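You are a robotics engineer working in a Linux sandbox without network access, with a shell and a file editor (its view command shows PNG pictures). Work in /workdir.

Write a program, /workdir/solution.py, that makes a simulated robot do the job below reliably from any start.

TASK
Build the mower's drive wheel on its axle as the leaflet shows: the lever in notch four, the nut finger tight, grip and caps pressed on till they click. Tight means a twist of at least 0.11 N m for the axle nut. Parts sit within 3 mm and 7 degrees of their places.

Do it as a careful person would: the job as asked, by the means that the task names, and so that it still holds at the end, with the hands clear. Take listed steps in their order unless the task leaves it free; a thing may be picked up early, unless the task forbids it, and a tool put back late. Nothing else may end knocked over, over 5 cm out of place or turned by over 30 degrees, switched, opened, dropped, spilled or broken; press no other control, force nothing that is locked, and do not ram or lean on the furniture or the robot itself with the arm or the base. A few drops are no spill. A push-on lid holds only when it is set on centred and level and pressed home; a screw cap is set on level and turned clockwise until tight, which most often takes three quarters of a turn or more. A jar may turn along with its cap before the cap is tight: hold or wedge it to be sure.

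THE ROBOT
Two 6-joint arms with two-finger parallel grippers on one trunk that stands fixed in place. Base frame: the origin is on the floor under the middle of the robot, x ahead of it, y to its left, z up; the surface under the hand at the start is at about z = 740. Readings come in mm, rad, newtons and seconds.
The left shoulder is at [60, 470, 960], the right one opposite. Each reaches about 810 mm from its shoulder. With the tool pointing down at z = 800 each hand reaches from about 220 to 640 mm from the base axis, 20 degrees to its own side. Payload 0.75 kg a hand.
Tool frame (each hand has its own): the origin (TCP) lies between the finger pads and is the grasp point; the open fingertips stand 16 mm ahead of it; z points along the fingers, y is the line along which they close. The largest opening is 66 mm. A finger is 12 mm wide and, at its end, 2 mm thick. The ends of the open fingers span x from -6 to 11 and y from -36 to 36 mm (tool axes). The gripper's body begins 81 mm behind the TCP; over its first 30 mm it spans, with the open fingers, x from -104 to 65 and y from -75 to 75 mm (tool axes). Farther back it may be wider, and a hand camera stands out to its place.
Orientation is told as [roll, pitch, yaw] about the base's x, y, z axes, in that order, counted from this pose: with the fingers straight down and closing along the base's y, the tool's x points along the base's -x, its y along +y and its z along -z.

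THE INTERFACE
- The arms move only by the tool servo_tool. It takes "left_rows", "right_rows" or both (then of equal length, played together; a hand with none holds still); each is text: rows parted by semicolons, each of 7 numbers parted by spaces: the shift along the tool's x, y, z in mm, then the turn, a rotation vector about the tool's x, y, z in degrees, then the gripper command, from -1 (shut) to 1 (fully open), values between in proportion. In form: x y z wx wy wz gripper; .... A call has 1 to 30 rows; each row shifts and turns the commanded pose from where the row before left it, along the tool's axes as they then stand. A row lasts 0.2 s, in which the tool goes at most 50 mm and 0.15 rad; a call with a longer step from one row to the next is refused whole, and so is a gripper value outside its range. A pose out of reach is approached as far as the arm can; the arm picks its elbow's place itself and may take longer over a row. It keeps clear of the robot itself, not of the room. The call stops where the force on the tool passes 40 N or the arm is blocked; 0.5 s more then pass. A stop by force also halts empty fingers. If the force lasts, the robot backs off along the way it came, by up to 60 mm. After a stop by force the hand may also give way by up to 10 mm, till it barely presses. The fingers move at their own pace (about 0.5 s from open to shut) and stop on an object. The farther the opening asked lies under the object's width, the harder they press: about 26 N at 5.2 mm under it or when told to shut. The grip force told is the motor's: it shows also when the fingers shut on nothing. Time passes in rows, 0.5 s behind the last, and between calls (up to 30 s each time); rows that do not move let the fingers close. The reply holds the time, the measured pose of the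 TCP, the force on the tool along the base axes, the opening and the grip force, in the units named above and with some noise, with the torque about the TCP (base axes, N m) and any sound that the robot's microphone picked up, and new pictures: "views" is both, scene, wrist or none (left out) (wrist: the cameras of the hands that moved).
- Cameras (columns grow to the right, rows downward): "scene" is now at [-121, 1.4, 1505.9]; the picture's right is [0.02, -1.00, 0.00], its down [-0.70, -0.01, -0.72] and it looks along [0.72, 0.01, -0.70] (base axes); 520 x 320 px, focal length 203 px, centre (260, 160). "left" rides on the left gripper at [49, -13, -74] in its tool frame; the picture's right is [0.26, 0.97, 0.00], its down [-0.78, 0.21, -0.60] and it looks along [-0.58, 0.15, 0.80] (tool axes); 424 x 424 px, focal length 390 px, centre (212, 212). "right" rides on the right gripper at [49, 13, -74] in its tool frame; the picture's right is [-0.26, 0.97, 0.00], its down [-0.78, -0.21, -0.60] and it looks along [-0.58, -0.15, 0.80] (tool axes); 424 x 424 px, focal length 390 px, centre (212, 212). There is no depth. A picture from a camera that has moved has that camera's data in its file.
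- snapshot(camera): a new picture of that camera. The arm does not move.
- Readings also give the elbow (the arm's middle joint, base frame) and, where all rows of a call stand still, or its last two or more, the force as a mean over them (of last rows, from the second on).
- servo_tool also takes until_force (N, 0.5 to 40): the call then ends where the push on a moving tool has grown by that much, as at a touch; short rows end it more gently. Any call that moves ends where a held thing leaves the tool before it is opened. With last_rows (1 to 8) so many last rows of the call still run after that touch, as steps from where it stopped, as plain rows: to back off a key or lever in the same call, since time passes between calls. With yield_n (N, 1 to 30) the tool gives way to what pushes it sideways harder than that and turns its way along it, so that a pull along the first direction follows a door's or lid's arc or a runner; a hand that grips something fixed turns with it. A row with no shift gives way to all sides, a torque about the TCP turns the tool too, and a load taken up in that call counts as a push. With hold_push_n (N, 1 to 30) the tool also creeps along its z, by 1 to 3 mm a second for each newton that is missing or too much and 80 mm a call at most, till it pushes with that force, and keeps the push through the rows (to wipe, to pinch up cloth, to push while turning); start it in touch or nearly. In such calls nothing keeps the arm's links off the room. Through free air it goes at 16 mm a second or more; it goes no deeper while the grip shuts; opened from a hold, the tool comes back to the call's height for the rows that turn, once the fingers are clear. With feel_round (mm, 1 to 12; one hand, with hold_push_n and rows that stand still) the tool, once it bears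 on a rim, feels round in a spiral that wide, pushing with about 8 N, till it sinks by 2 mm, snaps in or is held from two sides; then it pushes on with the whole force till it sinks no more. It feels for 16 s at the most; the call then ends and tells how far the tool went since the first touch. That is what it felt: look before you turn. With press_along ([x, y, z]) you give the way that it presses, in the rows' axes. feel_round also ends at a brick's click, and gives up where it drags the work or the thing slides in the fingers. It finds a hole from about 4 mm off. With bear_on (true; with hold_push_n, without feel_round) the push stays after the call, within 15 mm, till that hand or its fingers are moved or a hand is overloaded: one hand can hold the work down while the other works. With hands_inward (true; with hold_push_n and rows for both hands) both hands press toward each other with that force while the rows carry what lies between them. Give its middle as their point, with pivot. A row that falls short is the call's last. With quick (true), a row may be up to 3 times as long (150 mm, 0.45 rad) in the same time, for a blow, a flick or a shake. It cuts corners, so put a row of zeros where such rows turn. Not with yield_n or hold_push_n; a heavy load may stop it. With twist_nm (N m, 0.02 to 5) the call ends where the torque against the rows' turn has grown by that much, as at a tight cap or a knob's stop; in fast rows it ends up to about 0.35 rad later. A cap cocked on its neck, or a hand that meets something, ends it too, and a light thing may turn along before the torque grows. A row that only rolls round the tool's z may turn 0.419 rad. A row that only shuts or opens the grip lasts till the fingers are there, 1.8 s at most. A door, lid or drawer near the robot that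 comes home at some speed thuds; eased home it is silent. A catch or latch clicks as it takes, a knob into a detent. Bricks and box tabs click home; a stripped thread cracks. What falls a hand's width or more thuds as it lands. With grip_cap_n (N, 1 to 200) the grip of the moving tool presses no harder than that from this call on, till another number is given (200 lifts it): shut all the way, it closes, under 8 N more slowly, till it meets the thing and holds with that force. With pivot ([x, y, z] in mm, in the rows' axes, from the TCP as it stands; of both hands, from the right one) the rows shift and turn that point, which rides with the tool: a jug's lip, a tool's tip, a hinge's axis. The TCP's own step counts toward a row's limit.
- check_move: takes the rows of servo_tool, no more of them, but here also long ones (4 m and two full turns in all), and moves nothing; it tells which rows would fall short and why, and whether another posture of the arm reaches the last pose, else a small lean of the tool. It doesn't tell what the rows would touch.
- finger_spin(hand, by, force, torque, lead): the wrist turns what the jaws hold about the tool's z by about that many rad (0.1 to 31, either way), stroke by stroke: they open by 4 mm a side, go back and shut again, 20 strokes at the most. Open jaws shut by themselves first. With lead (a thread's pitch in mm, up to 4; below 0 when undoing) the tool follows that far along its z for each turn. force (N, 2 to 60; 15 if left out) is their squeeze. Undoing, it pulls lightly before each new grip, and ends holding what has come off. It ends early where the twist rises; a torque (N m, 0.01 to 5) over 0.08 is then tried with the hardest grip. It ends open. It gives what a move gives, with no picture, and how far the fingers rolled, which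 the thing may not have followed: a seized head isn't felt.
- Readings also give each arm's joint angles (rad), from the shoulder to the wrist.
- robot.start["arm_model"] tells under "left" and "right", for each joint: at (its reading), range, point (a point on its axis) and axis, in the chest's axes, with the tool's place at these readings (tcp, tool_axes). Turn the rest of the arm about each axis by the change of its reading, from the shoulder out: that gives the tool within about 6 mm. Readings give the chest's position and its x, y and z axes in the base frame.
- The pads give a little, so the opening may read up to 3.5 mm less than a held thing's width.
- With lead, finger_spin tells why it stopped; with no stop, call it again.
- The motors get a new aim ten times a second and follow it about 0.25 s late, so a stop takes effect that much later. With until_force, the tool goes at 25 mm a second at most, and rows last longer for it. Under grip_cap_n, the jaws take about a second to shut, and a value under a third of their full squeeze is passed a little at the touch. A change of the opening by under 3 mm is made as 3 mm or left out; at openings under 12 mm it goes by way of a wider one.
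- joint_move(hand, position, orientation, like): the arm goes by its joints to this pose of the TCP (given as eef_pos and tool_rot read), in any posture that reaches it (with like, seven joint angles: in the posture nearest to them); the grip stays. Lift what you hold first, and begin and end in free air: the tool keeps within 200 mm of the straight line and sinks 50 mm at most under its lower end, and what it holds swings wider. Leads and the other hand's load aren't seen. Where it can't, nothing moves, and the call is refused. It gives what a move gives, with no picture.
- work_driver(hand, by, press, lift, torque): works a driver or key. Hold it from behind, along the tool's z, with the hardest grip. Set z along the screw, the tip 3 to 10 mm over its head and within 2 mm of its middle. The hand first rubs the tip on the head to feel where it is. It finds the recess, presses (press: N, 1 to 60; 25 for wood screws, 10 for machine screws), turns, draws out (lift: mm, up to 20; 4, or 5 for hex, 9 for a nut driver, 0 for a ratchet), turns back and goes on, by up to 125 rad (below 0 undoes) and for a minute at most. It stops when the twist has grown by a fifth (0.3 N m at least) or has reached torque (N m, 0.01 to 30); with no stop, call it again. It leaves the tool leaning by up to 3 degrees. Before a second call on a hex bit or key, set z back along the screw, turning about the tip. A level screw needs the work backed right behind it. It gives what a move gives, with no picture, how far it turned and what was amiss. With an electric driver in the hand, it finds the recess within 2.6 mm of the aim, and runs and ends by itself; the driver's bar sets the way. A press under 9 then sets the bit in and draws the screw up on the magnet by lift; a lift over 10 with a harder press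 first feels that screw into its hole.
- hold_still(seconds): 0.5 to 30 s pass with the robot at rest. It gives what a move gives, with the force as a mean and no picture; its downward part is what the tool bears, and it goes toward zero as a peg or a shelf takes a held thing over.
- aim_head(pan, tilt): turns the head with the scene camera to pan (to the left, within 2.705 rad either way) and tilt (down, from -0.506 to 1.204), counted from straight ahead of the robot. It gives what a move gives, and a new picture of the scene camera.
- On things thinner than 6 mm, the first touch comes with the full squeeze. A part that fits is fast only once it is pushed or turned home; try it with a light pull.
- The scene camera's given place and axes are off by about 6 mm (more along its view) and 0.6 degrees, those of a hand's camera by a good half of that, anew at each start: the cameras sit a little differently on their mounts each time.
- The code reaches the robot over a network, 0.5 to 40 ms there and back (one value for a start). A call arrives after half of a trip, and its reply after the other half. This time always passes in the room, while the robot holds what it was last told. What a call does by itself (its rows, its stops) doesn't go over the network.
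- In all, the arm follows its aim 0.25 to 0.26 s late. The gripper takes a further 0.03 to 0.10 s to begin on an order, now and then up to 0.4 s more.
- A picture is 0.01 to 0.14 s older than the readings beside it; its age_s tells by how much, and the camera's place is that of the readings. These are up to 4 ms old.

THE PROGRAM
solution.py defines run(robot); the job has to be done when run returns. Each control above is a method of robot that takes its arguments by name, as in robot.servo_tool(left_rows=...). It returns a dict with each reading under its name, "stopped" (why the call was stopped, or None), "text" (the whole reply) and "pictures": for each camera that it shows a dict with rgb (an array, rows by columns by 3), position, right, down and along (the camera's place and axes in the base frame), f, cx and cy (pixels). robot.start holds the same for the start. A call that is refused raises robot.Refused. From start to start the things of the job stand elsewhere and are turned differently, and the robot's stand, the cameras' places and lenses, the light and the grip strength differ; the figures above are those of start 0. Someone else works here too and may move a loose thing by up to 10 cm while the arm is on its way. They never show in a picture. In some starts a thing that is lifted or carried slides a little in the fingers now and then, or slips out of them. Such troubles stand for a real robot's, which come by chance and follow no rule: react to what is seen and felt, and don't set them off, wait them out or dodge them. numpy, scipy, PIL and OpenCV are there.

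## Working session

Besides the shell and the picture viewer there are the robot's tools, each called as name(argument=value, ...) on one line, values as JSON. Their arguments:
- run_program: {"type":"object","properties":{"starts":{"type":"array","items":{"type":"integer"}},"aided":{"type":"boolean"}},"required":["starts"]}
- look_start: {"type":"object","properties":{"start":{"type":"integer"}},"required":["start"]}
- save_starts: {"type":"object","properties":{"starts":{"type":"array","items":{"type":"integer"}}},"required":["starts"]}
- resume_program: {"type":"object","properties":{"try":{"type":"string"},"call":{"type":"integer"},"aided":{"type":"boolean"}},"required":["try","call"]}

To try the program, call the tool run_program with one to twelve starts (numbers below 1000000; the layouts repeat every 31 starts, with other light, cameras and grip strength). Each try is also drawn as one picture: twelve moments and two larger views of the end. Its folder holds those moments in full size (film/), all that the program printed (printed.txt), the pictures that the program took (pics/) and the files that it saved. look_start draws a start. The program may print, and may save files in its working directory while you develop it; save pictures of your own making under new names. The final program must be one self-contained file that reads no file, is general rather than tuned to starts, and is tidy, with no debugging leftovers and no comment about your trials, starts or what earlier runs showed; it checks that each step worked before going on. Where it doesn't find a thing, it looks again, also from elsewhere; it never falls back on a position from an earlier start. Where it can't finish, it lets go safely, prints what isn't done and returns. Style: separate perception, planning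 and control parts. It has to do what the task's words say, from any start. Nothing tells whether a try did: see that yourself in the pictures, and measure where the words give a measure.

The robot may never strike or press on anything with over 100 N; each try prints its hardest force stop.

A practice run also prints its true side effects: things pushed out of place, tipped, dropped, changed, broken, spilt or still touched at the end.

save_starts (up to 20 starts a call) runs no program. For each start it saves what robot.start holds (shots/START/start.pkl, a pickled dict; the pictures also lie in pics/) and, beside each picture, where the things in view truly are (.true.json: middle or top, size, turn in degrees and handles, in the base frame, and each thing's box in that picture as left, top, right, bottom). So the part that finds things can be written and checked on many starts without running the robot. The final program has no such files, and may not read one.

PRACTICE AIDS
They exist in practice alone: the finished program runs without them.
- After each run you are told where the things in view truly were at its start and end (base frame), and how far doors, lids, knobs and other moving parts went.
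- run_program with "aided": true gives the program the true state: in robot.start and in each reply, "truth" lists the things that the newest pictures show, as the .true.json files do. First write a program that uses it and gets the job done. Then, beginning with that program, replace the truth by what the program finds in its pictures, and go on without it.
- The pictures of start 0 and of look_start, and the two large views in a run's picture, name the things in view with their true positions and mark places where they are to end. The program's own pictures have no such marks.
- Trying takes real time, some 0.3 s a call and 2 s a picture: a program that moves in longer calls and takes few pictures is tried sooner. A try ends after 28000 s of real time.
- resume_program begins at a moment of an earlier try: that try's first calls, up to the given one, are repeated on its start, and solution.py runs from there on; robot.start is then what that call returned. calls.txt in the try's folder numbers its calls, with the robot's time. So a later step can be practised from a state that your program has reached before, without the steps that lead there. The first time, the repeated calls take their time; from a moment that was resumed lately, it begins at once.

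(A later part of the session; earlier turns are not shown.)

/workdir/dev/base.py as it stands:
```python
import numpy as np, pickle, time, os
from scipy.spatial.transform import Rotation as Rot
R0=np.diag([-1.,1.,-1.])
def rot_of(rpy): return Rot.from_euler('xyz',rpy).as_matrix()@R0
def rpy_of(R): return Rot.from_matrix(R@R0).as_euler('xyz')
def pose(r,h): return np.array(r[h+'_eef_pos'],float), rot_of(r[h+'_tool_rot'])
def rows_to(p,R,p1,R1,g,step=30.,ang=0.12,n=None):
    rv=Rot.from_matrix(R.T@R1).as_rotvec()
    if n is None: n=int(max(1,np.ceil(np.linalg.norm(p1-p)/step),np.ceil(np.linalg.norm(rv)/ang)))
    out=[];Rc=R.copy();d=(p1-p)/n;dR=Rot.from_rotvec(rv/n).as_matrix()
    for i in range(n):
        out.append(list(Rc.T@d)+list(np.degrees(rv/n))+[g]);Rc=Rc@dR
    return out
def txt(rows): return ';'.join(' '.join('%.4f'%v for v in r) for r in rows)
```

View /workdir/v/b.png

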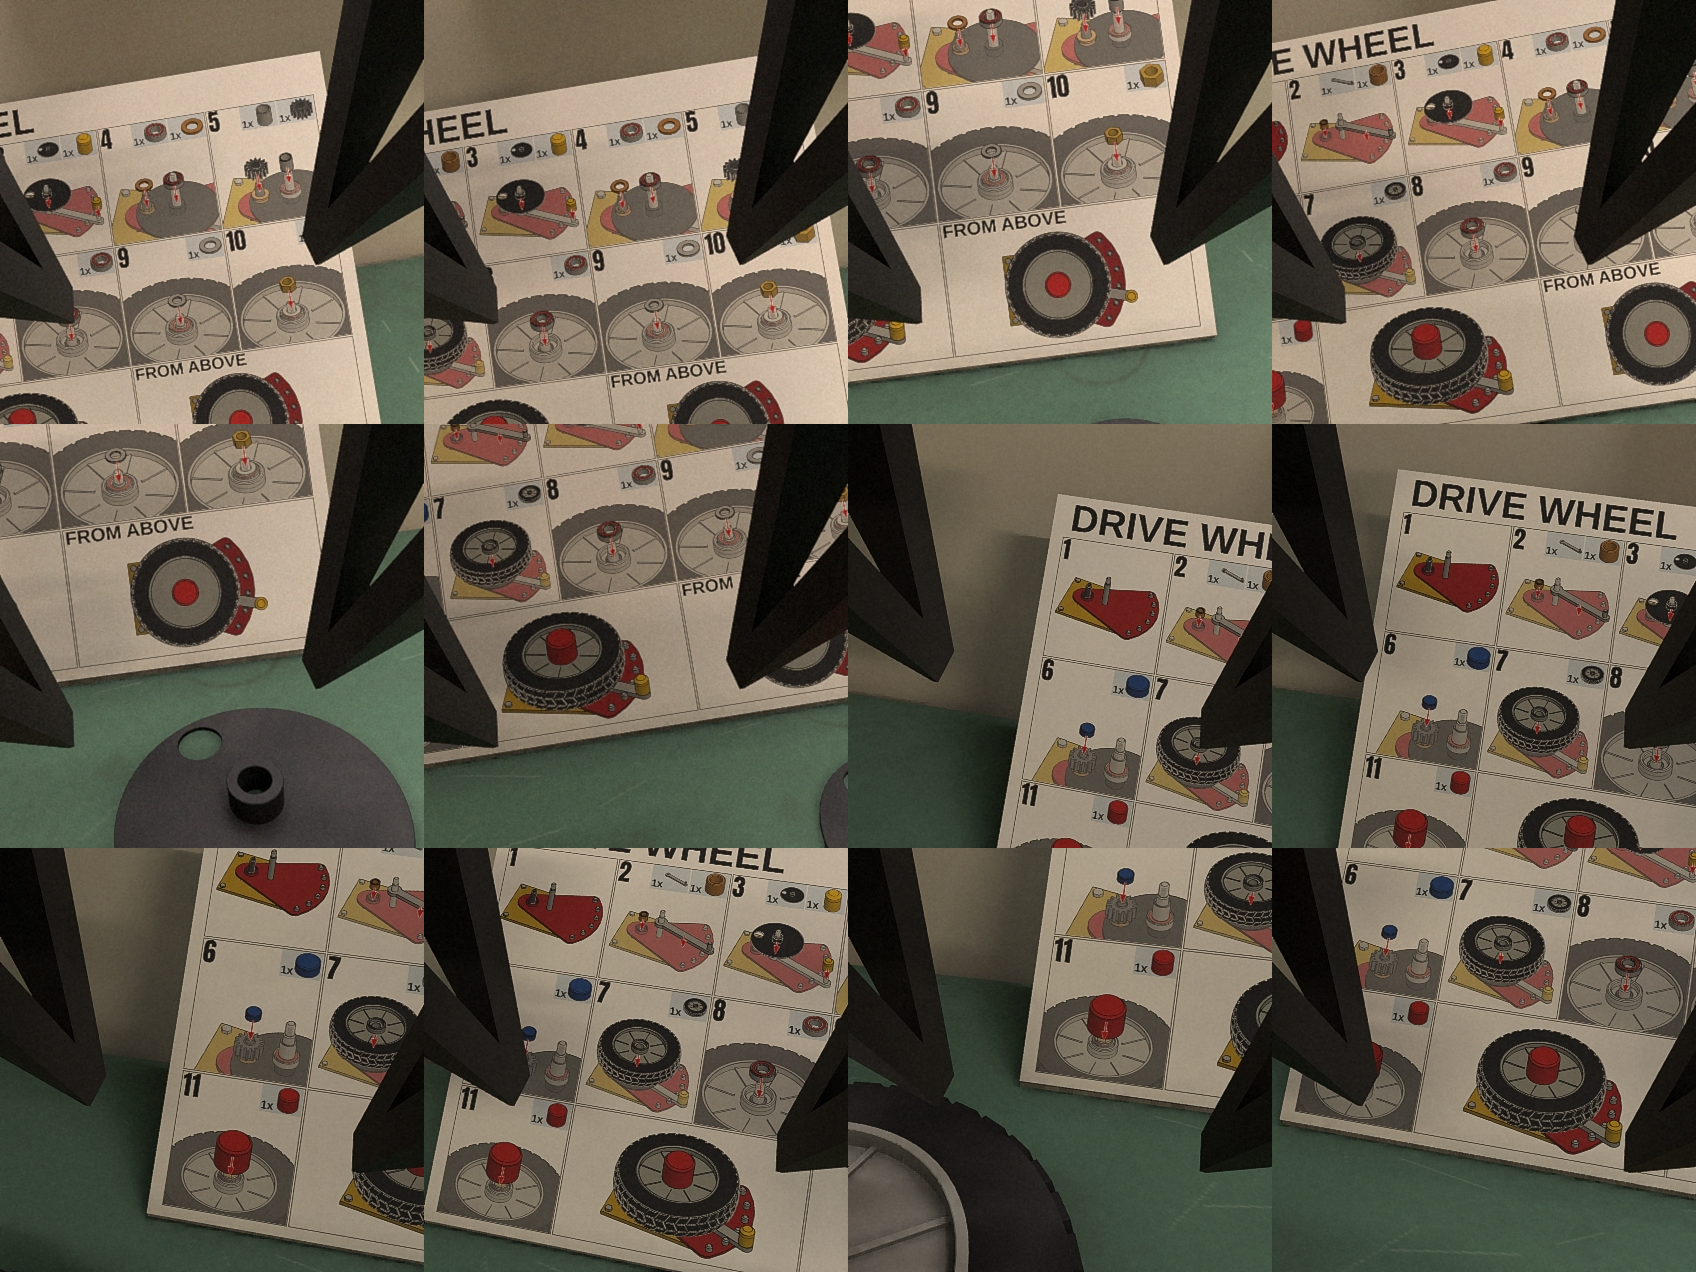

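```bash
cd /workdir; python3 - <<'E'
from PIL import Image
P='/workdir/runs/003_start0/pics/'
def c(f,box,k): 
    im=Image.open(P+f).rotate(180).crop(box); return im.resize((int(im.width*k),int(im.height*k)),Image.LANCZOS)
W=Image.new('RGB',(1700,1250))
W.paste(c('018_left.png',(70,0,424,180),4.6),(0,0))
W.paste(c('005_right.png',(0,90,330,250),2.5),(0,830))
W.paste(c('019_left.png',(180,0,424,160),2.6),(850,830))
W.save('/workdir/v/b.png')
E
```

```text
(no output)
```

View /workdir/v/b.png

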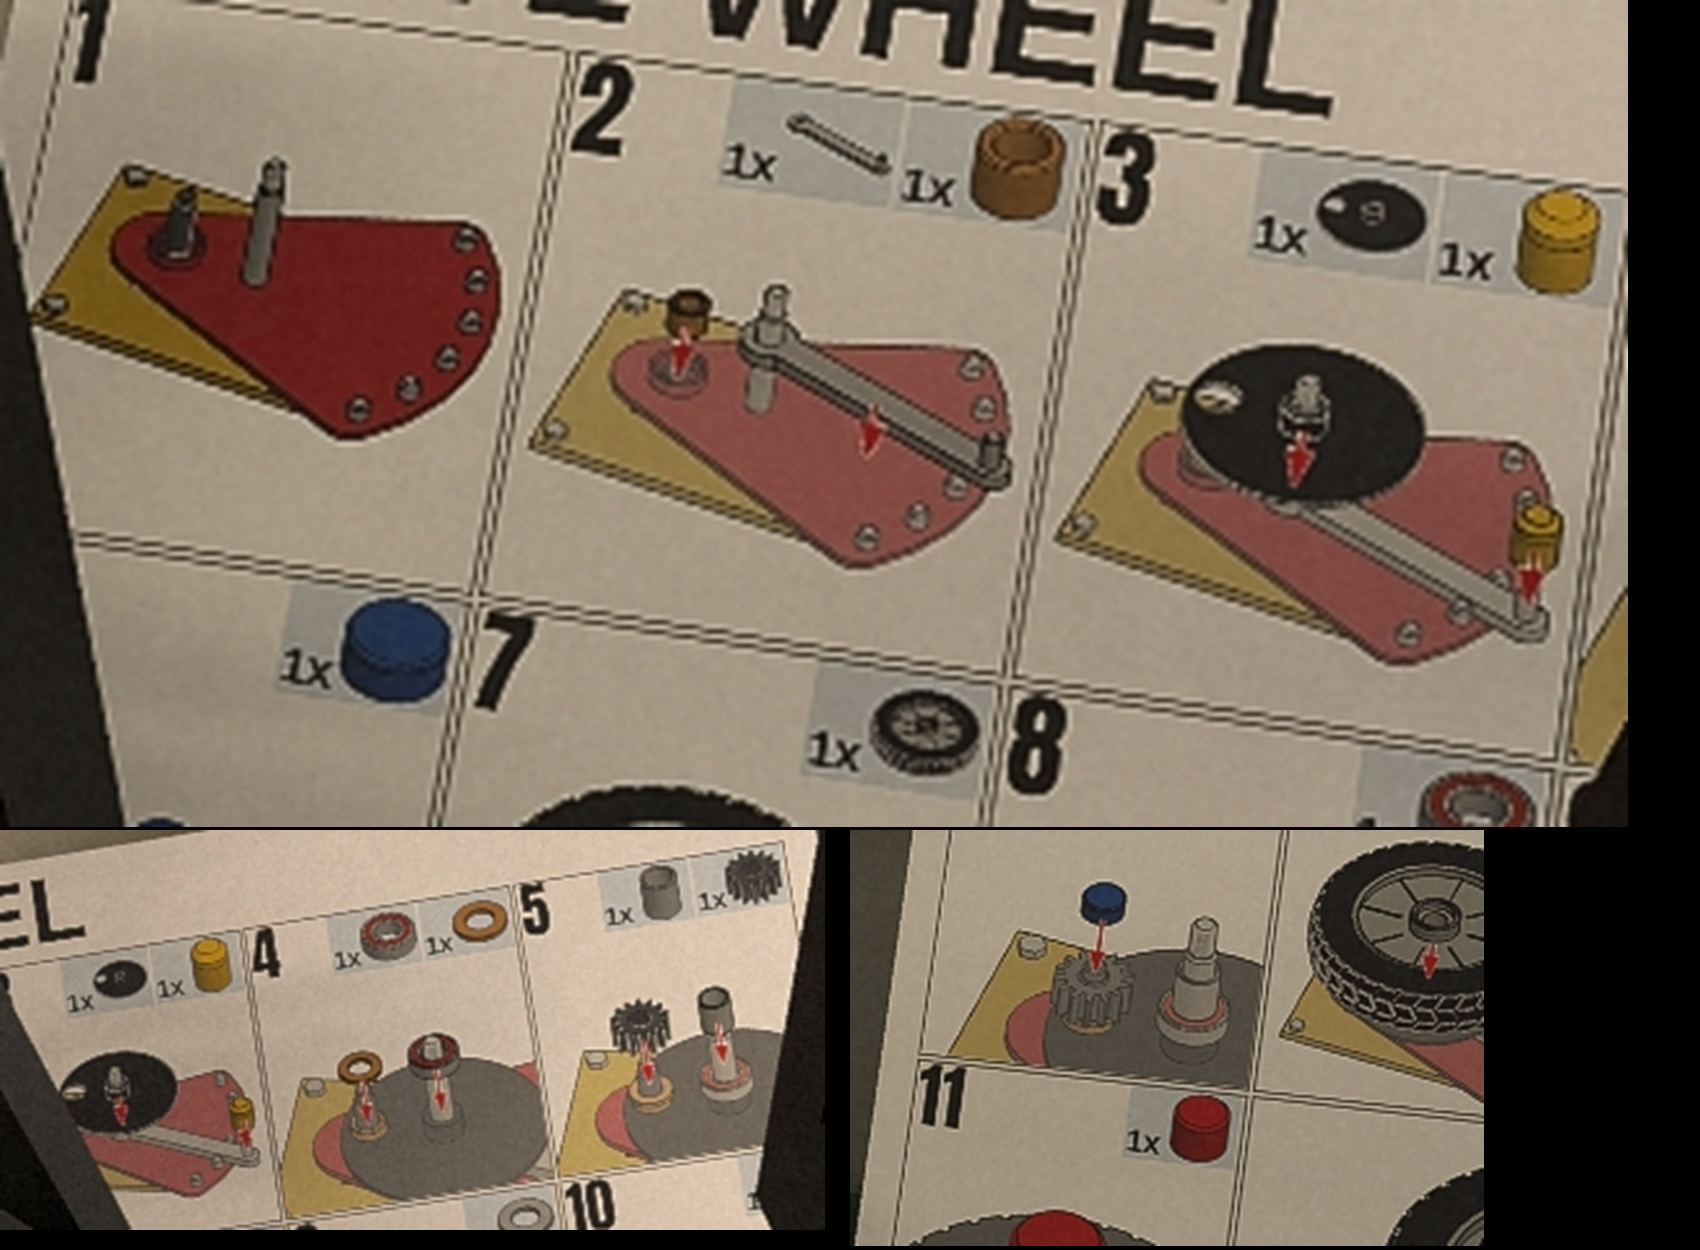

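```bash
cd /workdir; cat >> dev/base.py <<'E'

class Kin:
    def __init__(s,m,chest):
        idx=[0,1,3,4,5,6]
        s.q0=np.array(m['at'])[idx]; s.pt=np.array(m['point'])[idx]+chest; s.ax=np.array(m['axis'])[idx]
        s.ax/=np.linalg.norm(s.ax,axis=1)[:,None]
        s.lim=np.array(m['range'])[idx]
        s.p0=np.array(m['tcp'])+chest; s.R0=Rot.from_matrix(np.array(m['tool_axes']).T).as_matrix()
    def fk(s,q,jac=False):
        R=np.eye(3);t=np.zeros(3);A=[];P=[]
        for i in range(6):
            A.append(R@s.ax[i]);P.append(R@s.pt[i]+t)
            Ri=Rot.from_rotvec(s.ax[i]*(q[i]-s.q0[i])).as_matrix()
            t=t+R@(s.pt[i]-Ri@s.pt[i]);R=R@Ri
        p=R@s.p0+t;Rt=R@s.R0
        if not jac: return p,Rt
        A=np.array(A);P=np.array(P)
        return p,Rt,np.vstack([np.cross(A,p-P).T,A.T])
    def ik(s,p,R,q):
        q=np.array(q,float)
        for i in range(50):
            p1,R1,J=s.fk(q,True)
            e=np.r_[p-p1,Rot.from_matrix(R@R1.T).as_rotvec()*200];J[3:]*=200
            if np.linalg.norm(e)<1e-3:break
            dq=np.linalg.solve(J.T@J+np.eye(6)*4,J.T@e)
            q+=dq*min(1,0.4/np.abs(dq).max())
        return q
def joints(r,h): return np.array(r[h+'_joint angles'])[[0,1,3,4,5,6]]
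class Dev:
    def __init__(s,robot):
        s.robot=robot;s.r=robot.start;s.log=[('start',{},robot.start,{})]
        s.cmd={h:pose(s.r,h) for h in('left','right')};s.g={'left':1,'right':1}
    def rows(s,h,rows,**kw):
        s.r=s.robot.servo_tool(**{h+'_rows':txt(rows)},**kw)
        p,R=s.cmd[h]
        for r in rows:
            p=p+R@np.array(r[:3]);R=R@Rot.from_rotvec(np.radians(r[3:6])).as_matrix()
        s.cmd[h]=(p,R);s.g[h]=rows[-1][6]
        s.log.append((h,dict(rows=rows,**kw),s.r,dict(s.cmd)))
        if s.r['stopped']: print('STOP',s.r['stopped'])
        return s.r
    def go(s,h,p1,R1,views='none',step=30,hold=1,n=None,**kw):
        if np.shape(R1)==(3,):R1=rot_of(R1)
        rows=rows_to(*s.cmd[h],np.array(p1,float),R1,s.g[h],step=step,n=n)+[[0]*6+[s.g[h]]]*hold
        while len(rows)>30:
            s.rows(h,rows[:30],**kw);rows=rows[30:]
        return s.rows(h,rows,views=views,**kw)
    def save(s): pickle.dump(s.log,open('log.pkl','wb'))
def look_pose(h,target,dist,yaw,pitch=0.0,roll=0.0):
    R=Rot.from_euler('z',yaw).as_matrix()@rot_of([roll,pitch,0])
    sg=1 if h=='left' else -1
    c=np.array([49,-13*sg,-74.]);d=-c/np.linalg.norm(c)
    return np.array(target)-R@(c+d*dist),R
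E
cat dev/base.py > solution.py; cat >> solution.py <<'E'
def run(robot):
    d=Dev(robot)
    d.go('left',[250,400,950],[0,0,0])
    h='right'
    d.go(h,[330,-150,900],[0,0,0],'both')
    for tgt,dist,yaw,pitch in [([430,-20,760],260,0,0),([430,-20,760],260,0.6,0.3),([430,-20,760],260,1.2,0),([430,-20,760],240,0.8,0.5),([430,-20,760],240,0.8,-0.4),
       ([430,20,780],170,0.5,0),([430,20,780],170,1.3,0),([430,20,780],170,0,-0.5),([430,20,780],150,0.8,0.5),([430,-100,750],150,0.8,0.3),
       ([549,-151,747],160,0.5,0.2),([540,-368,750],190,0,0.3),([540,-368,750],190,0,-0.3),([437,-221,750],140,0,0),([437,-221,750],140,1.4,0),([437,-221,750],140,-1.4,0),
       ([324,-156,750],170,0.5,0),([301,-250,745],135,0.5,0),([300,-340,745],135,0.5,0),([296,-416,745],135,0,0),([296,-416,745],135,0,0.5),([255,-300,750],135,0.5,0)]:
        d.go(h,*look_pose(h,tgt,dist,yaw,pitch),views='wrist',hold=2)
    d.go(h,[250,-400,950],[0,0,0])
    h='left'
    for tgt,dist,yaw,pitch in [([502,235,780],280,0,0.4),([502,235,780],160,0,0.0),([502,235,780],150,0,0.5),([342,323,750],140,0,0),([277,214,745],135,-0.5,0),([290,380,745],135,-0.5,0),([250,355,750],135,-0.5,0)]:
        d.go(h,*look_pose(h,tgt,dist,yaw,pitch),views='wrist',hold=2)
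    d.go(h,[250,400,950],[0,0,0],'scene')
    d.save()
E
```

```text
(no output)
```

run_program(starts=[0], aided=true)

```text
start 0: the program ran to its end; ended at 64 s after 33 calls; force stops 7, the hardest at 57 N; side effects: none; picture: runs/004_start0/film.png
truly, at the start (base frame, mm): height lever middle [540.0, -368.0, 753.0], turned -75.0 degrees; dust shield middle [549.0, -151.0, 747.0], turned -151.0 degrees; pinion gear middle [296.0, -416.0, 747.0], turned 118.0 degrees; ball bearing middle [277.0, 214.0, 744.0], turned 83.0 degrees; ball bearing middle [226.0, 68.0, 744.0], turned 42.0 degrees; spacer sleeve middle [342.0, 323.0, 750.0], turned 62.0 degrees; drive wheel middle [502.0, 235.0, 763.0], turned 79.0 degrees; lever grip middle [437.0, -221.0, 751.0], turned -98.0 degrees; pinion cap middle [301.0, -250.0, 744.0], turned 27.0 degrees; hub cap middle [324.0, -156.0, 758.0], turned -170.0 degrees
truly, at the end (base frame, mm): bronze bushing middle [300.0, -340.0, 748.0], turned 155.0 degrees; height lever middle [540.0, -368.0, 753.0], turned -75.0 degrees; dust shield middle [549.0, -151.0, 747.0], turned -151.0 degrees; pinion gear middle [296.0, -416.0, 747.0], turned 118.0 degrees; ball bearing middle [277.0, 214.0, 744.0], turned 83.0 degrees; ball bearing middle [226.0, 68.0, 744.0], turned 42.0 degrees; spacer sleeve middle [342.0, 323.0, 750.0], turned 62.0 degrees; drive wheel middle [502.0, 235.0, 763.0], turned 79.0 degrees; steel washer middle [250.0, 355.0, 755.0], turned -90.0 degrees; lever grip middle [437.0, -221.0, 751.0], turned -98.0 degrees; axle nut middle [297.0, 379.0, 745.0], turned 133.0 degrees; hub cap middle [324.0, -306.0, 758.0], turned -149.0 degrees; crank gear middle [450.0,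 -620.0, 751.0], turned -55.0 degrees; sump cover middle [302.0, -714.0, 766.0], turned -90.0 degrees; camshaft middle [470.0, -710.0, 784.0], turned -140.0 degrees
STOP stopped in row 9 (right hand): the force on the tool passed its limit at 49 N (the readings are from after the stop); the commanded pose is now the measured one
STOP stopped in row 2 (right hand): the force on the tool passed its limit at 45 N (the readings are from after the stop); the commanded pose is now the measured one
STOP stopped in row 3 (right hand): the force on the tool passed its limit at 54 N (the readings are from after the stop); the commanded pose is now the measured one
STOP stopped in row 5 (right hand): the force on the tool passed its limit at 57 N (the readings are from after the stop); the commanded pose is now the measured one
STOP stopped in row 5 (right hand): the arm was blocked (hand on something outside); the commanded pose is now the measured one
STOP stopped in row 14 (right hand): the force on the tool passed its limit at 43 N (the readings are from after the stop); the commanded pose is now the measured one
STOP stopped in row 5 (right hand): the force on the tool passed its limit at 48 N (the readings are from after the stop); the commanded pose is now the measured one
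STOP stopped in row 3 (right hand): the force on the tool passed its limit at 43 N (the readings are from after the stop); the commanded pose is now the measured one
```

```bash
cd /workdir; cat > sheet.py <<'E'
import sys,glob,os
from PIL import Image, ImageDraw
def sheet(fs,out,cols=4,k=1,rot=True):
    S=int(424*k)
    W=Image.new('RGB',(S*cols,S*((len(fs)+cols-1)//cols)))
    for i,f in enumerate(fs):
        im=Image.open(f).convert('RGB')
        if im.width==424 and rot: im=im.rotate(180)
        im=im.resize((S,int(S*im.height/im.width)),Image.LANCZOS)
        ImageDraw.Draw(im).text((3,3),os.path.basename(f),fill=(255,255,0))
        W.paste(im,(S*(i%cols),S*(i//cols)))
    W.save(out)
if __name__=='__main__':
    fs=sorted(glob.glob(sys.argv[1]+'/pics/*.png'))
    a,b=int(sys.argv[2]),int(sys.argv[3])
    sheet(fs[a:b],'/workdir/v/b.png',int(sys.argv[4]) if len(sys.argv)>4 else 4,float(sys.argv[5]) if len(sys.argv)>5 else 1)
E
ls runs; python3 sheet.py $(ls -d runs/*|tail -1) 5 17
```

```text
002_start1
003_start0
004_start0
```

View /workdir/v/b.png

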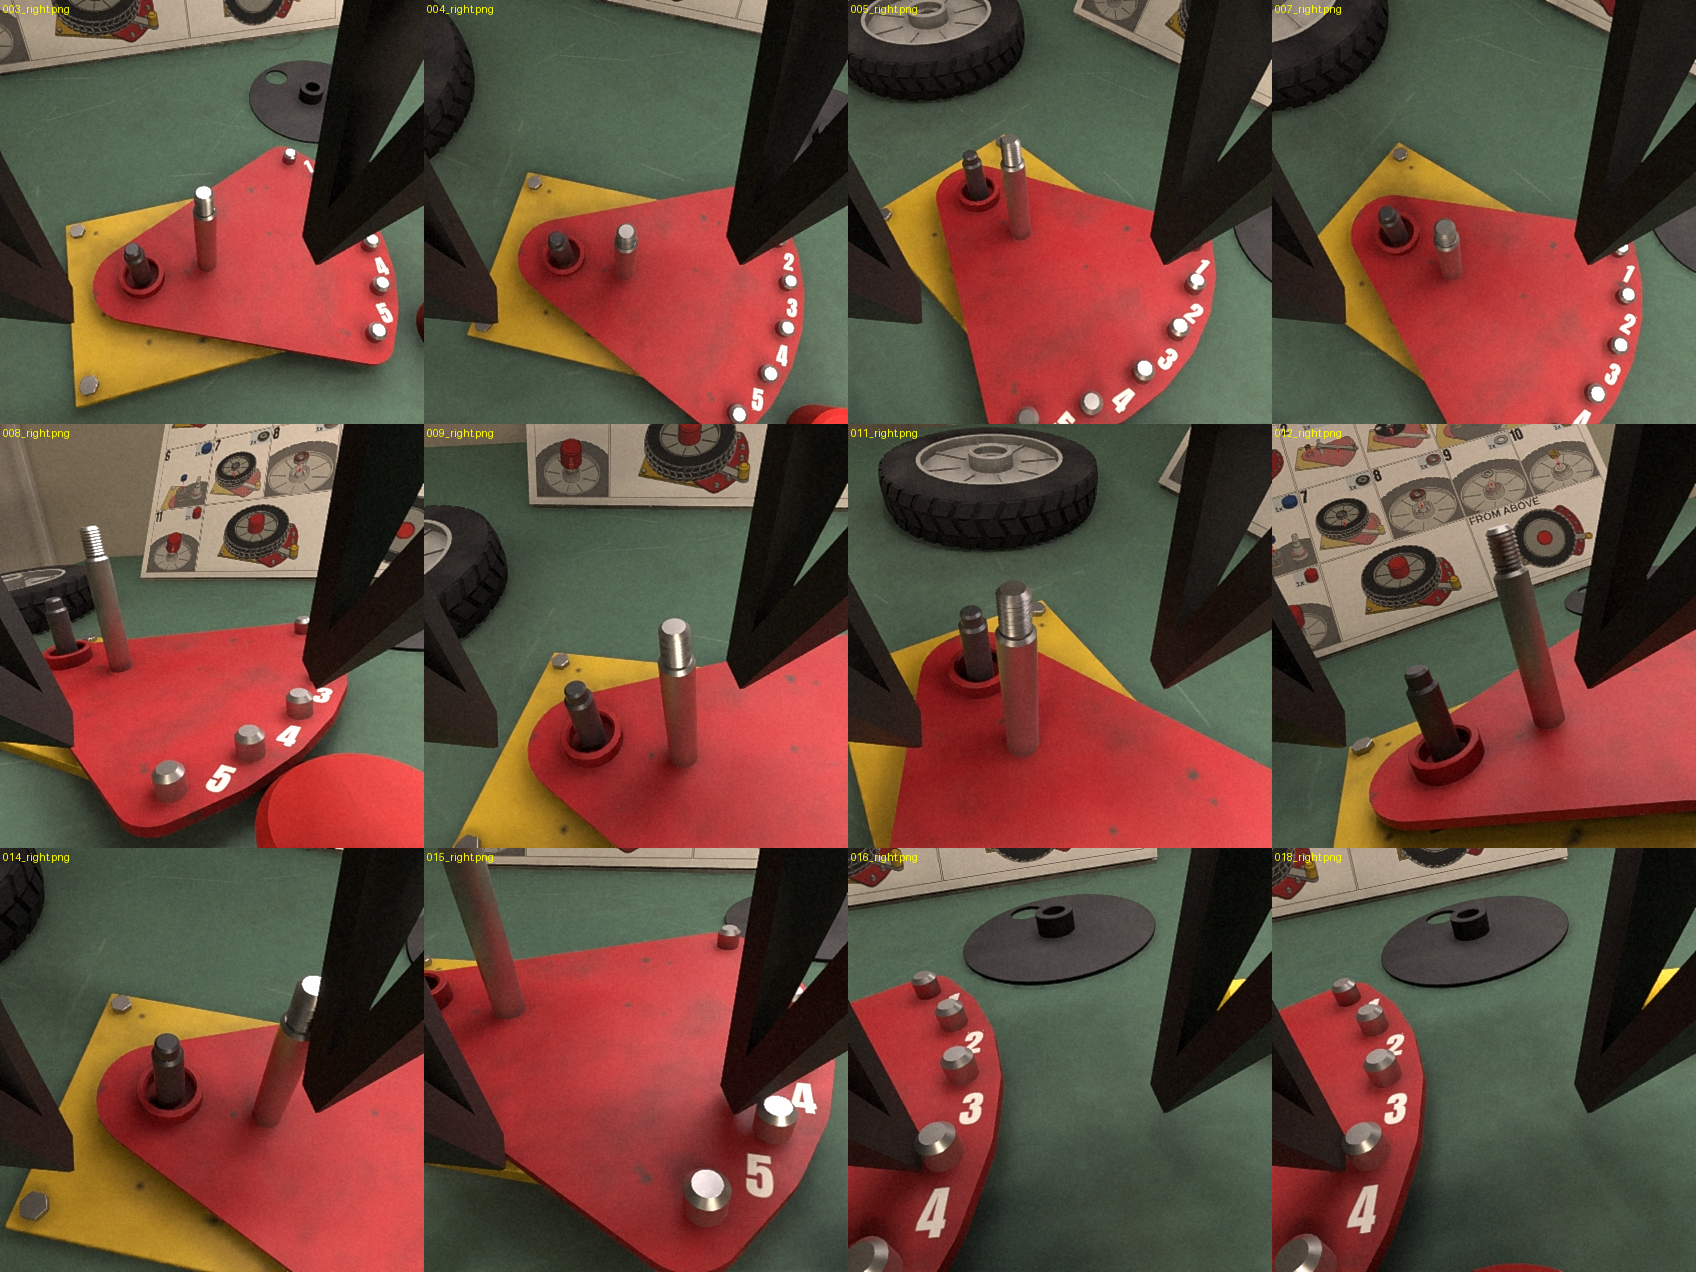

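```bash
cd /workdir; python3 sheet.py runs/004_start0 17 37 5 0.9
```

```text
(no output)
```

View /workdir/v/b.png

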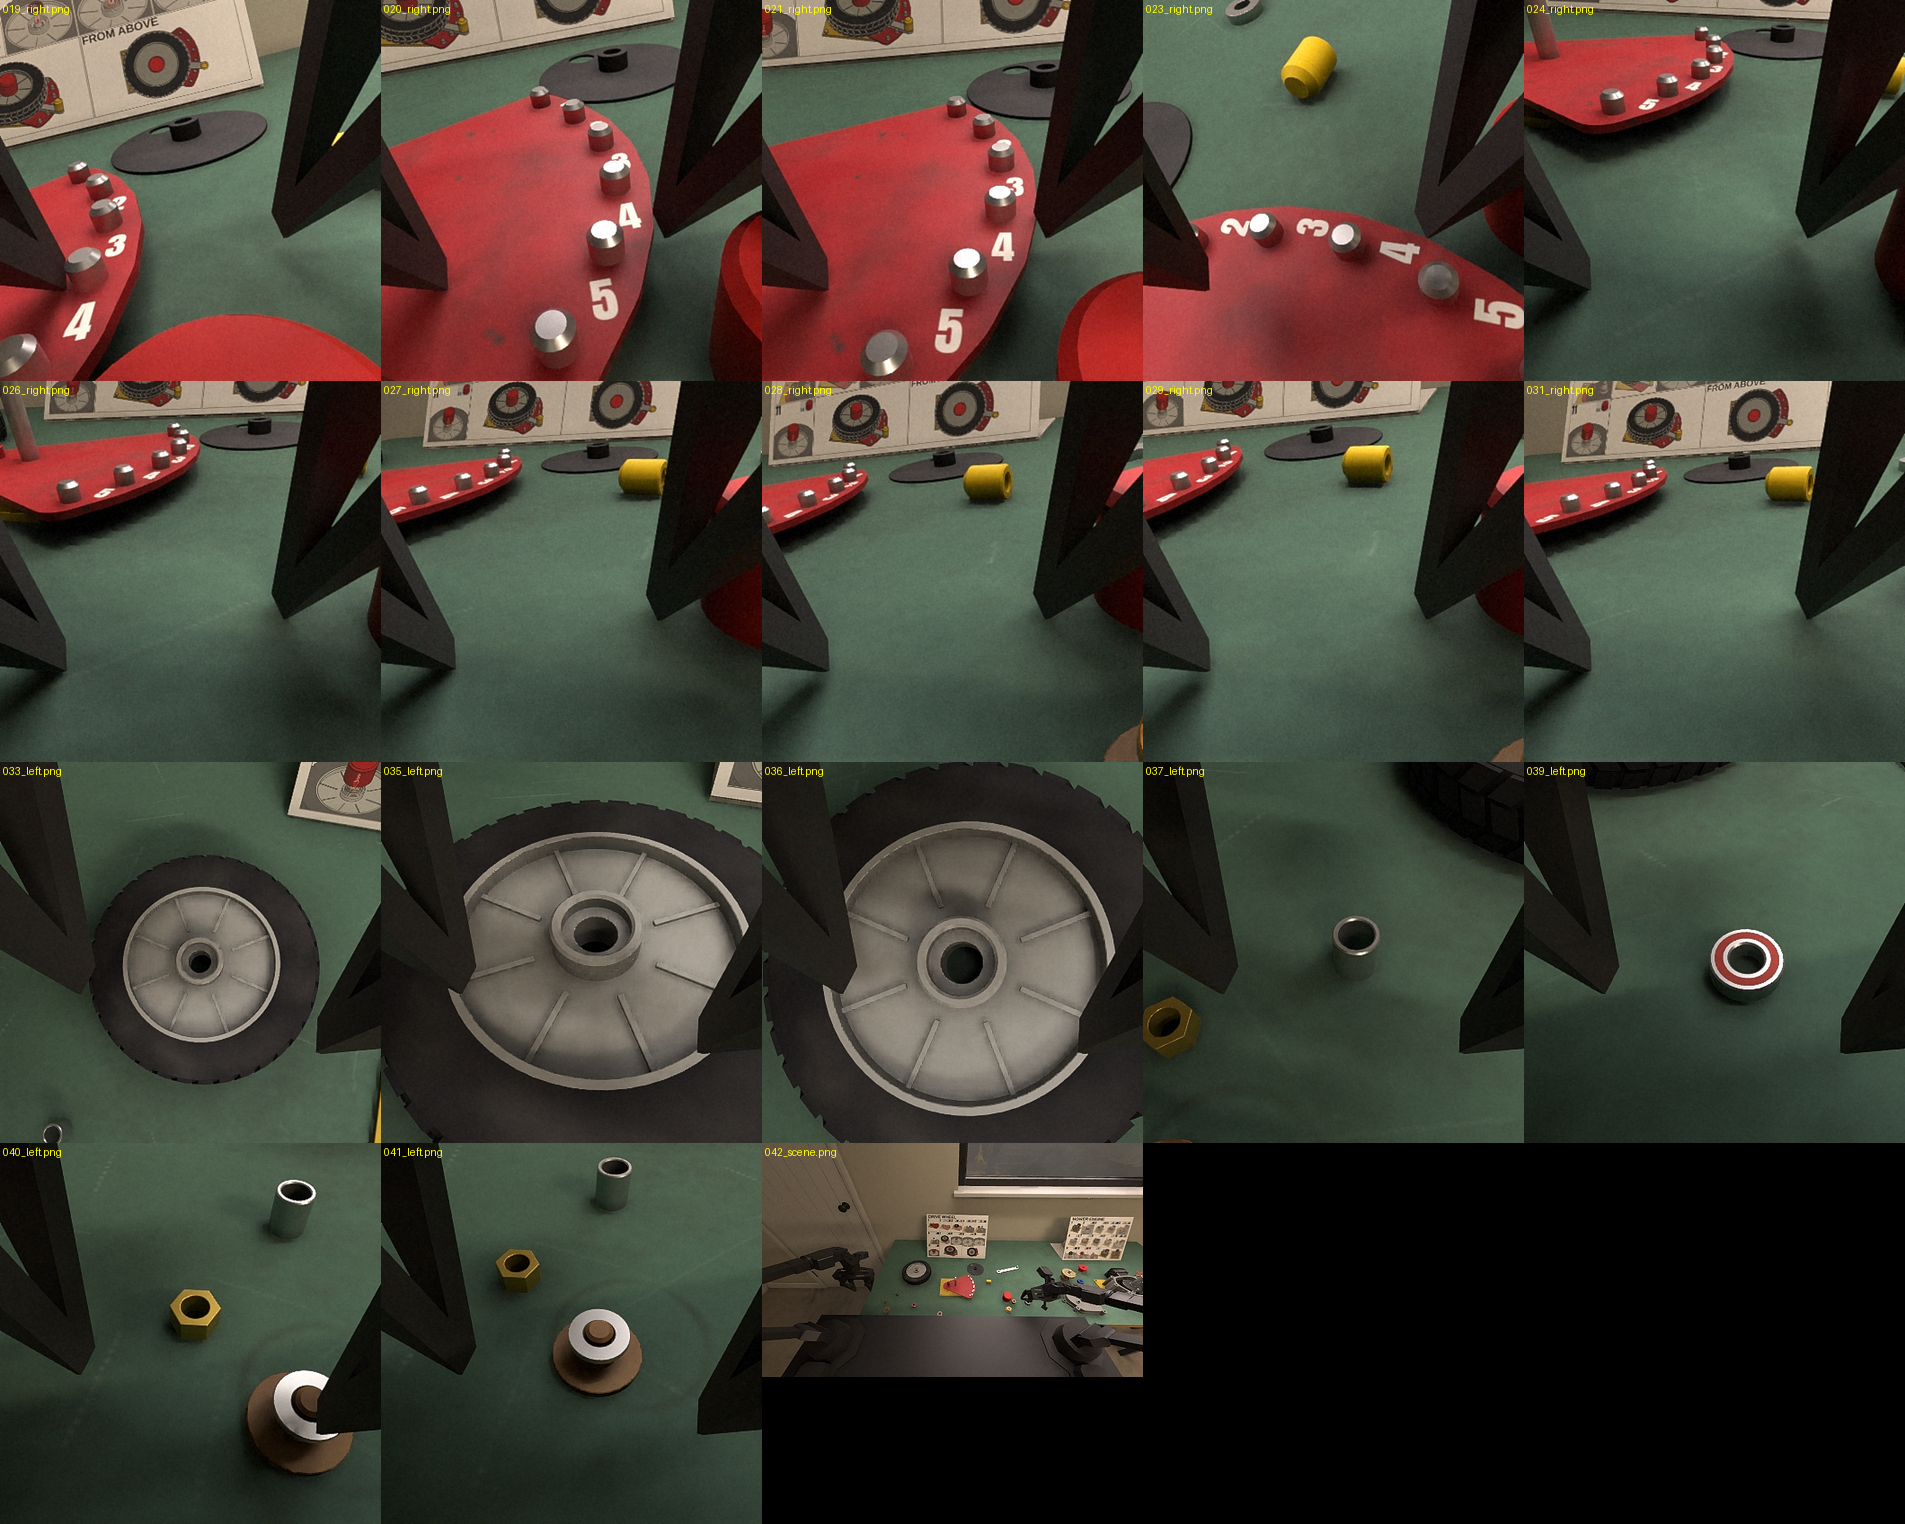

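save_starts(starts=[10,11,12,13,14,15,16,17,18,19,20])

```text
shots/10: start.pkl, pics/000_scene.true.json, pics/000_right.true.json, pics/000_left.true.json
shots/11: start.pkl, pics/000_scene.true.json, pics/000_right.true.json, pics/000_left.true.json
shots/12: start.pkl, pics/000_scene.true.json, pics/000_right.true.json, pics/000_left.true.json
shots/13: start.pkl, pics/000_scene.true.json, pics/000_right.true.json, pics/000_left.true.json
shots/14: start.pkl, pics/000_scene.true.json, pics/000_right.true.json, pics/000_left.true.json
shots/15: start.pkl, pics/000_scene.true.json, pics/000_right.true.json, pics/000_left.true.json
shots/16: start.pkl, pics/000_scene.true.json, pics/000_right.true.json, pics/000_left.true.json
shots/17: start.pkl, pics/000_scene.true.json, pics/000_right.true.json, pics/000_left.true.json
shots/18: start.pkl, pics/000_scene.true.json, pics/000_right.true.json, pics/000_left.true.json
shots/19: start.pkl, pics/000_scene.true.json, pics/000_right.true.json, pics/000_left.true.json
shots/20: start.pkl, pics/000_scene.true.json, pics/000_right.true.json, pics/000_left.true.json
```

```bash
cd /workdir; cat > dev/ortho.py <<'E'
import pickle,numpy as np,cv2,json,glob
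def ortho(c,z=750,x0=150,x1=800,y0=-700,y1=600,s=2.):
    xs=np.arange(x1,x0,-s);ys=np.arange(y1,y0,-s)
    X,Y=np.meshgrid(xs,ys,indexing='ij');P=np.stack([X,Y,X*0+z],-1)-c['position']
    d=P@c['along'];u=P@c['right']/d*c['f']+c['cx']-.5;v=P@c['down']/d*c['f']+c['cy']-.5
    return cv2.remap(c['rgb'],u.astype('f4'),v.astype('f4'),cv2.INTER_CUBIC)
if __name__=='__main__':
    ims=[]
    for i in range(21):
        s=pickle.load(open(f'shots/{i}/start.pkl','rb'))
        o=ortho(s['pictures']['scene']);o=(255*(o/255.)**0.7).astype('u1')
        for sy in(470,-470): cv2.circle(o,(int((600-sy)/2),int((800-60)/2)),300,(0,255,255),1)
        cv2.putText(o,str(i),(5,20),0,0.7,(255,255,0),2)
        ims.append(o)
    W=np.vstack([np.hstack(ims[i:i+3]) for i in range(0,21,3)])
    cv2.imwrite('v/b.png',cv2.resize(W[...,::-1],None,fx=0.85,fy=0.85,interpolation=cv2.INTER_AREA))
E
python3 dev/ortho.py
```

```text
(no output)
```

View /workdir/v/b.png

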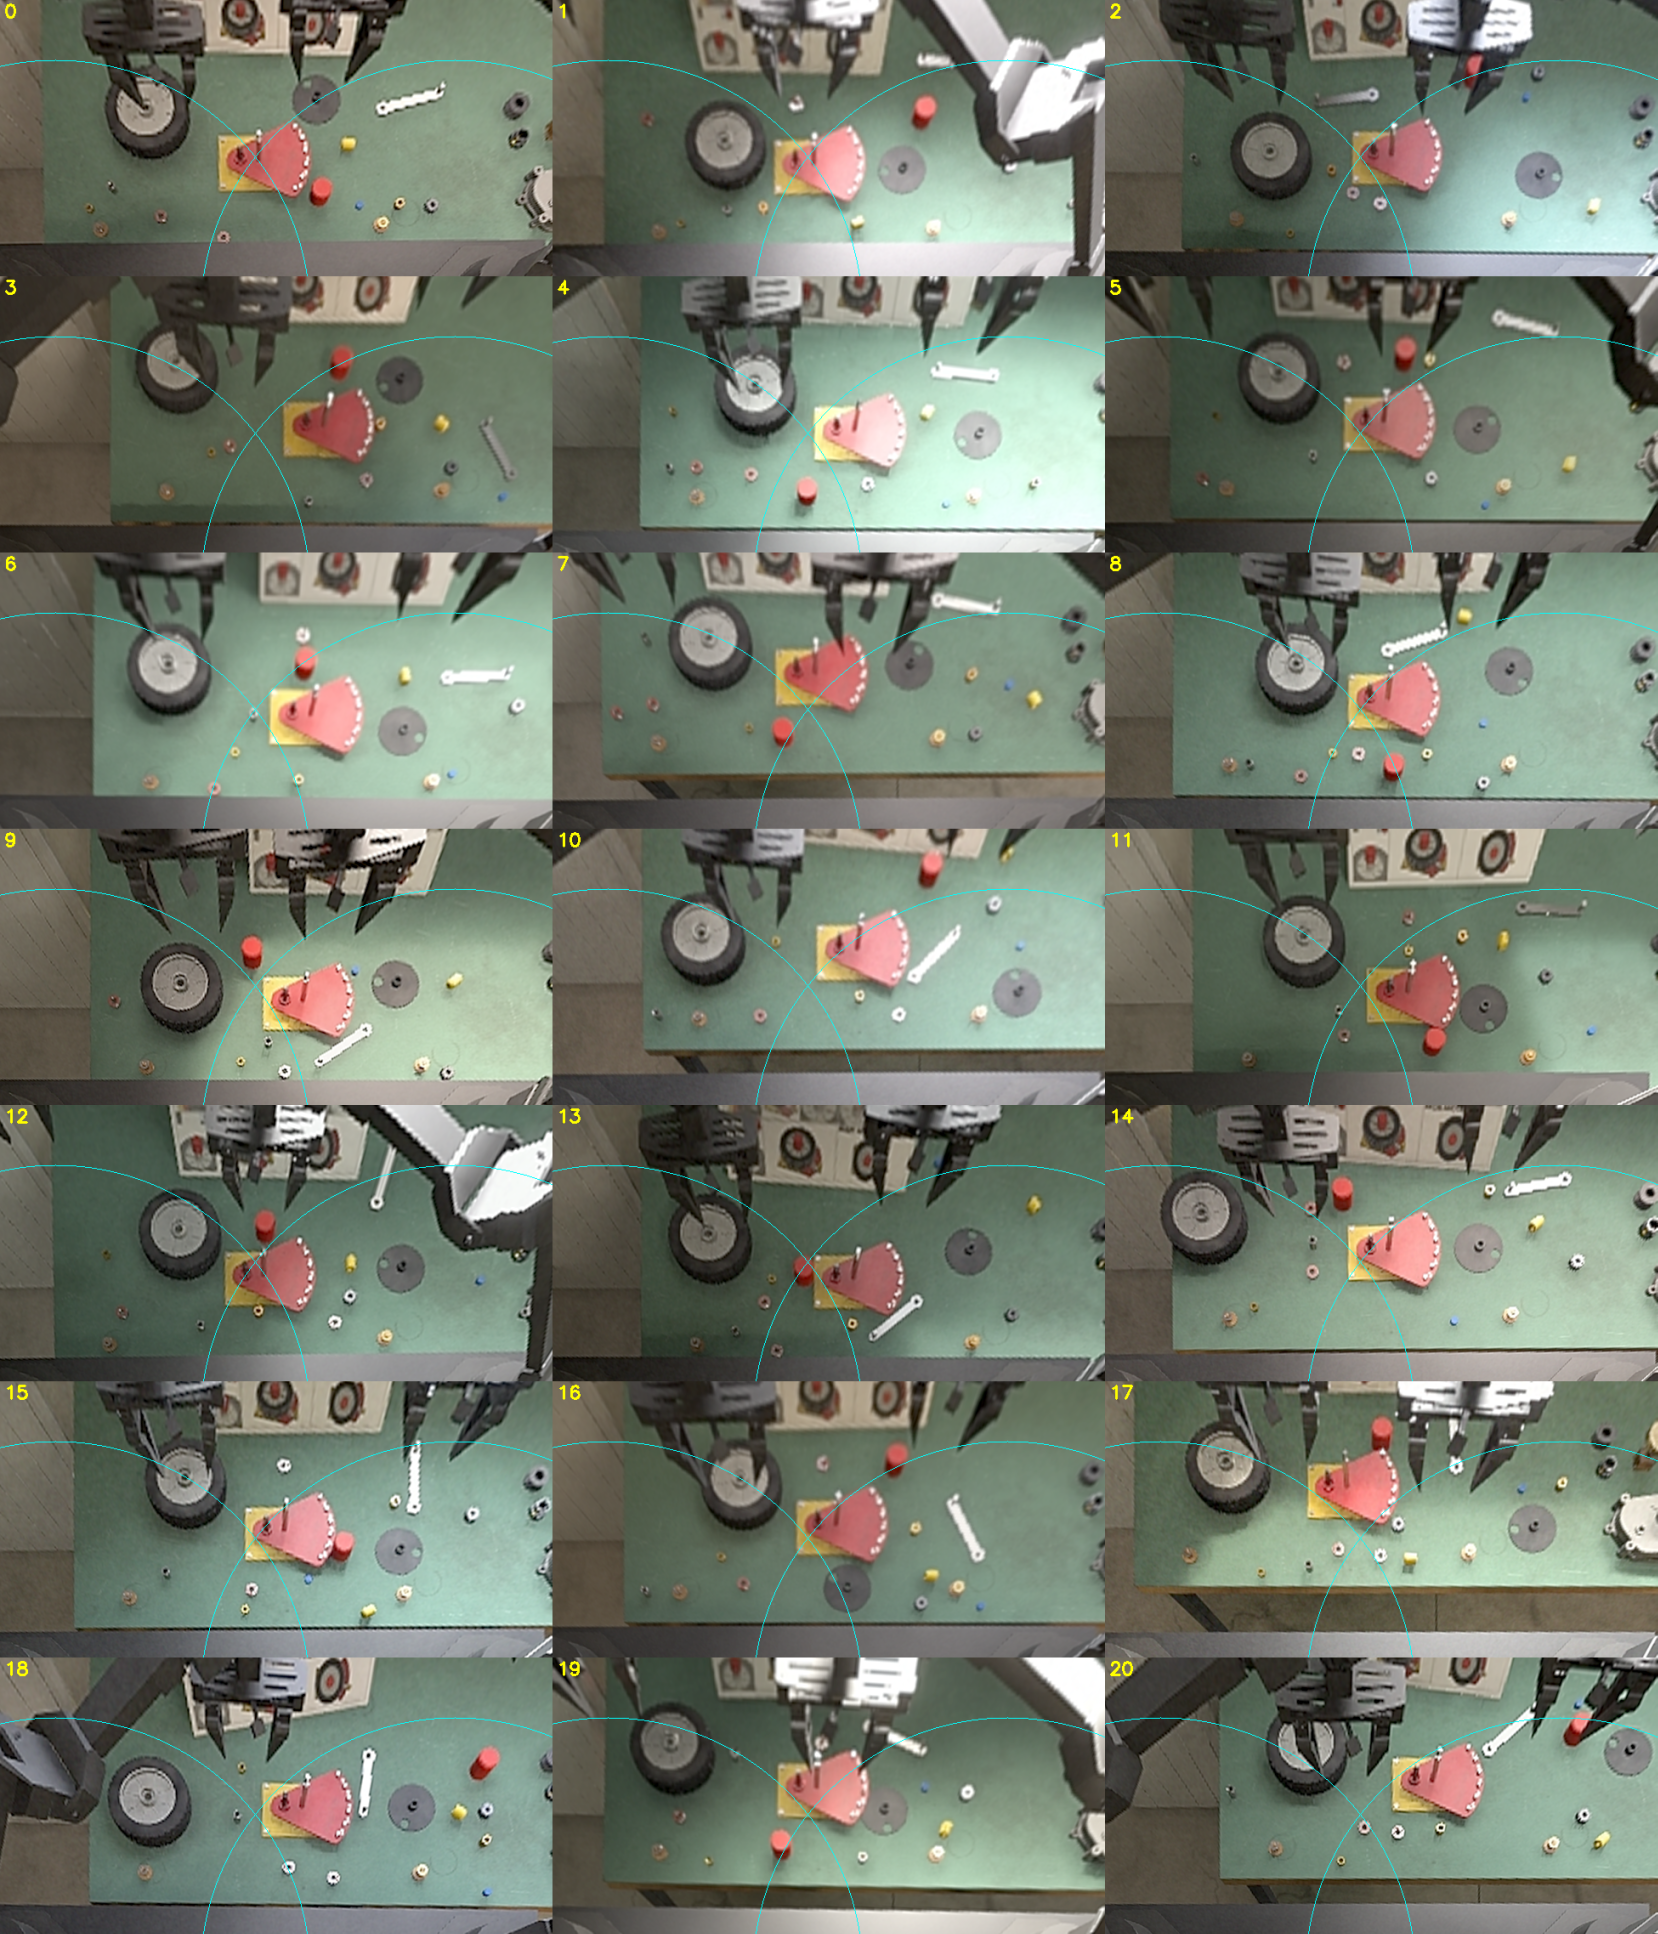

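```bash
cd /workdir; cat >> dev/base.py <<'E'
class JDev(Dev):
    def __init__(s,robot):
        super().__init__(robot)
        ch=np.array(s.r['chest position'])
        s.K={h:Kin(s.r['arm_model'][h],ch) for h in('left','right')}
        s.q={h:s.K[h].ik(*s.cmd[h],joints(s.r,h)) for h in s.K}
        s.qlog=[]
    def goq(s,h,q1,views='none',hold=1,speed=1.,**kw):
        K=s.K[h];q0=s.q[h]
        p0,Ra=K.fk(q0);p1,Rb=K.fk(q1)
        n=int(max(1,np.ceil(np.abs(q1-q0).max()/0.06/speed),np.ceil(Rot.from_matrix(Ra.T@Rb).magnitude()/0.1/speed)))
        rows=[];p,R=s.cmd[h]
        for i in range(1,n+1):
            pn,Rn=K.fk(q0+(q1-q0)*i/n);rows+=rows_to(p,R,pn,Rn,s.g[h],step=48,ang=0.145);p,R=pn,Rn
        rows+=[[0]*6+[s.g[h]]]*hold
        while len(rows)>30:
            s.rows(h,rows[:30],**kw);rows=rows[30:]
        r=s.rows(h,rows,views=views,**kw)
        s.q[h]=np.array(q1)
        if r['stopped']:
            s.cmd[h]=pose(r,h);s.q[h]=K.ik(*s.cmd[h],joints(r,h))
        s.qlog.append((h,s.q[h].copy(),K.ik(*pose(r,h),joints(r,h)),r))
        return r
    def goto(s,h,p,R,**kw):
        if np.shape(R)==(3,):R=rot_of(R)
        q=s.q[h];p0,Ra=s.cmd[h];rv=Rot.from_matrix(Ra.T@R).as_rotvec()
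        for t in np.linspace(0,1,8)[1:]:
            q=s.K[h].ik(p0+(np.array(p)-p0)*t,Ra@Rot.from_rotvec(rv*t).as_matrix(),q)
        e=np.linalg.norm(s.K[h].fk(q)[0]-p)
        if e>1 or (q<s.K[h].lim[:,0]+.02).any() or (q>s.K[h].lim[:,1]-.02).any() or q[2]<0.3:
            print('skip',p,e,q);return None
        return s.goq(h,q,**kw)
    def save(s): pickle.dump((s.log,s.qlog),open('log.pkl','wb'))
E
cat dev/base.py > solution.py; cat >> solution.py <<'E'
def run(robot):
    d=JDev(robot)
    d.goto('left',[200,420,950],[0,0,0])
    h='right'
    d.goto(h,[420,-150,900],[0,0,0.7])
    for j in range(6):
        for dq in [0.1,0,-0.004,-0.004,-0.004,-0.004,-0.004,-0.004,-0.004,-0.004,-0.004,-0.004,-0.004,-0.004,-0.002,-0.002,-0.002,-0.002,-0.1,0,0.01,0.01,0.01,0.01,0.01,0.001,0.001,0.001,0.001,0.002]:
            q=d.q[h].copy();q[j]+=dq*(0.6 if abs(dq)>.05 and j in(1,2) else 1);d.goq(h,q)
    rng=np.random.default_rng(0)
    q0=d.q[h].copy()
    for i in range(40):
        d.goq(h,q0+rng.normal(size=6)*[0.05,0.03,0.03,0.1,0.1,0.1])
    d.save()
E
```

```text
(no output)
```

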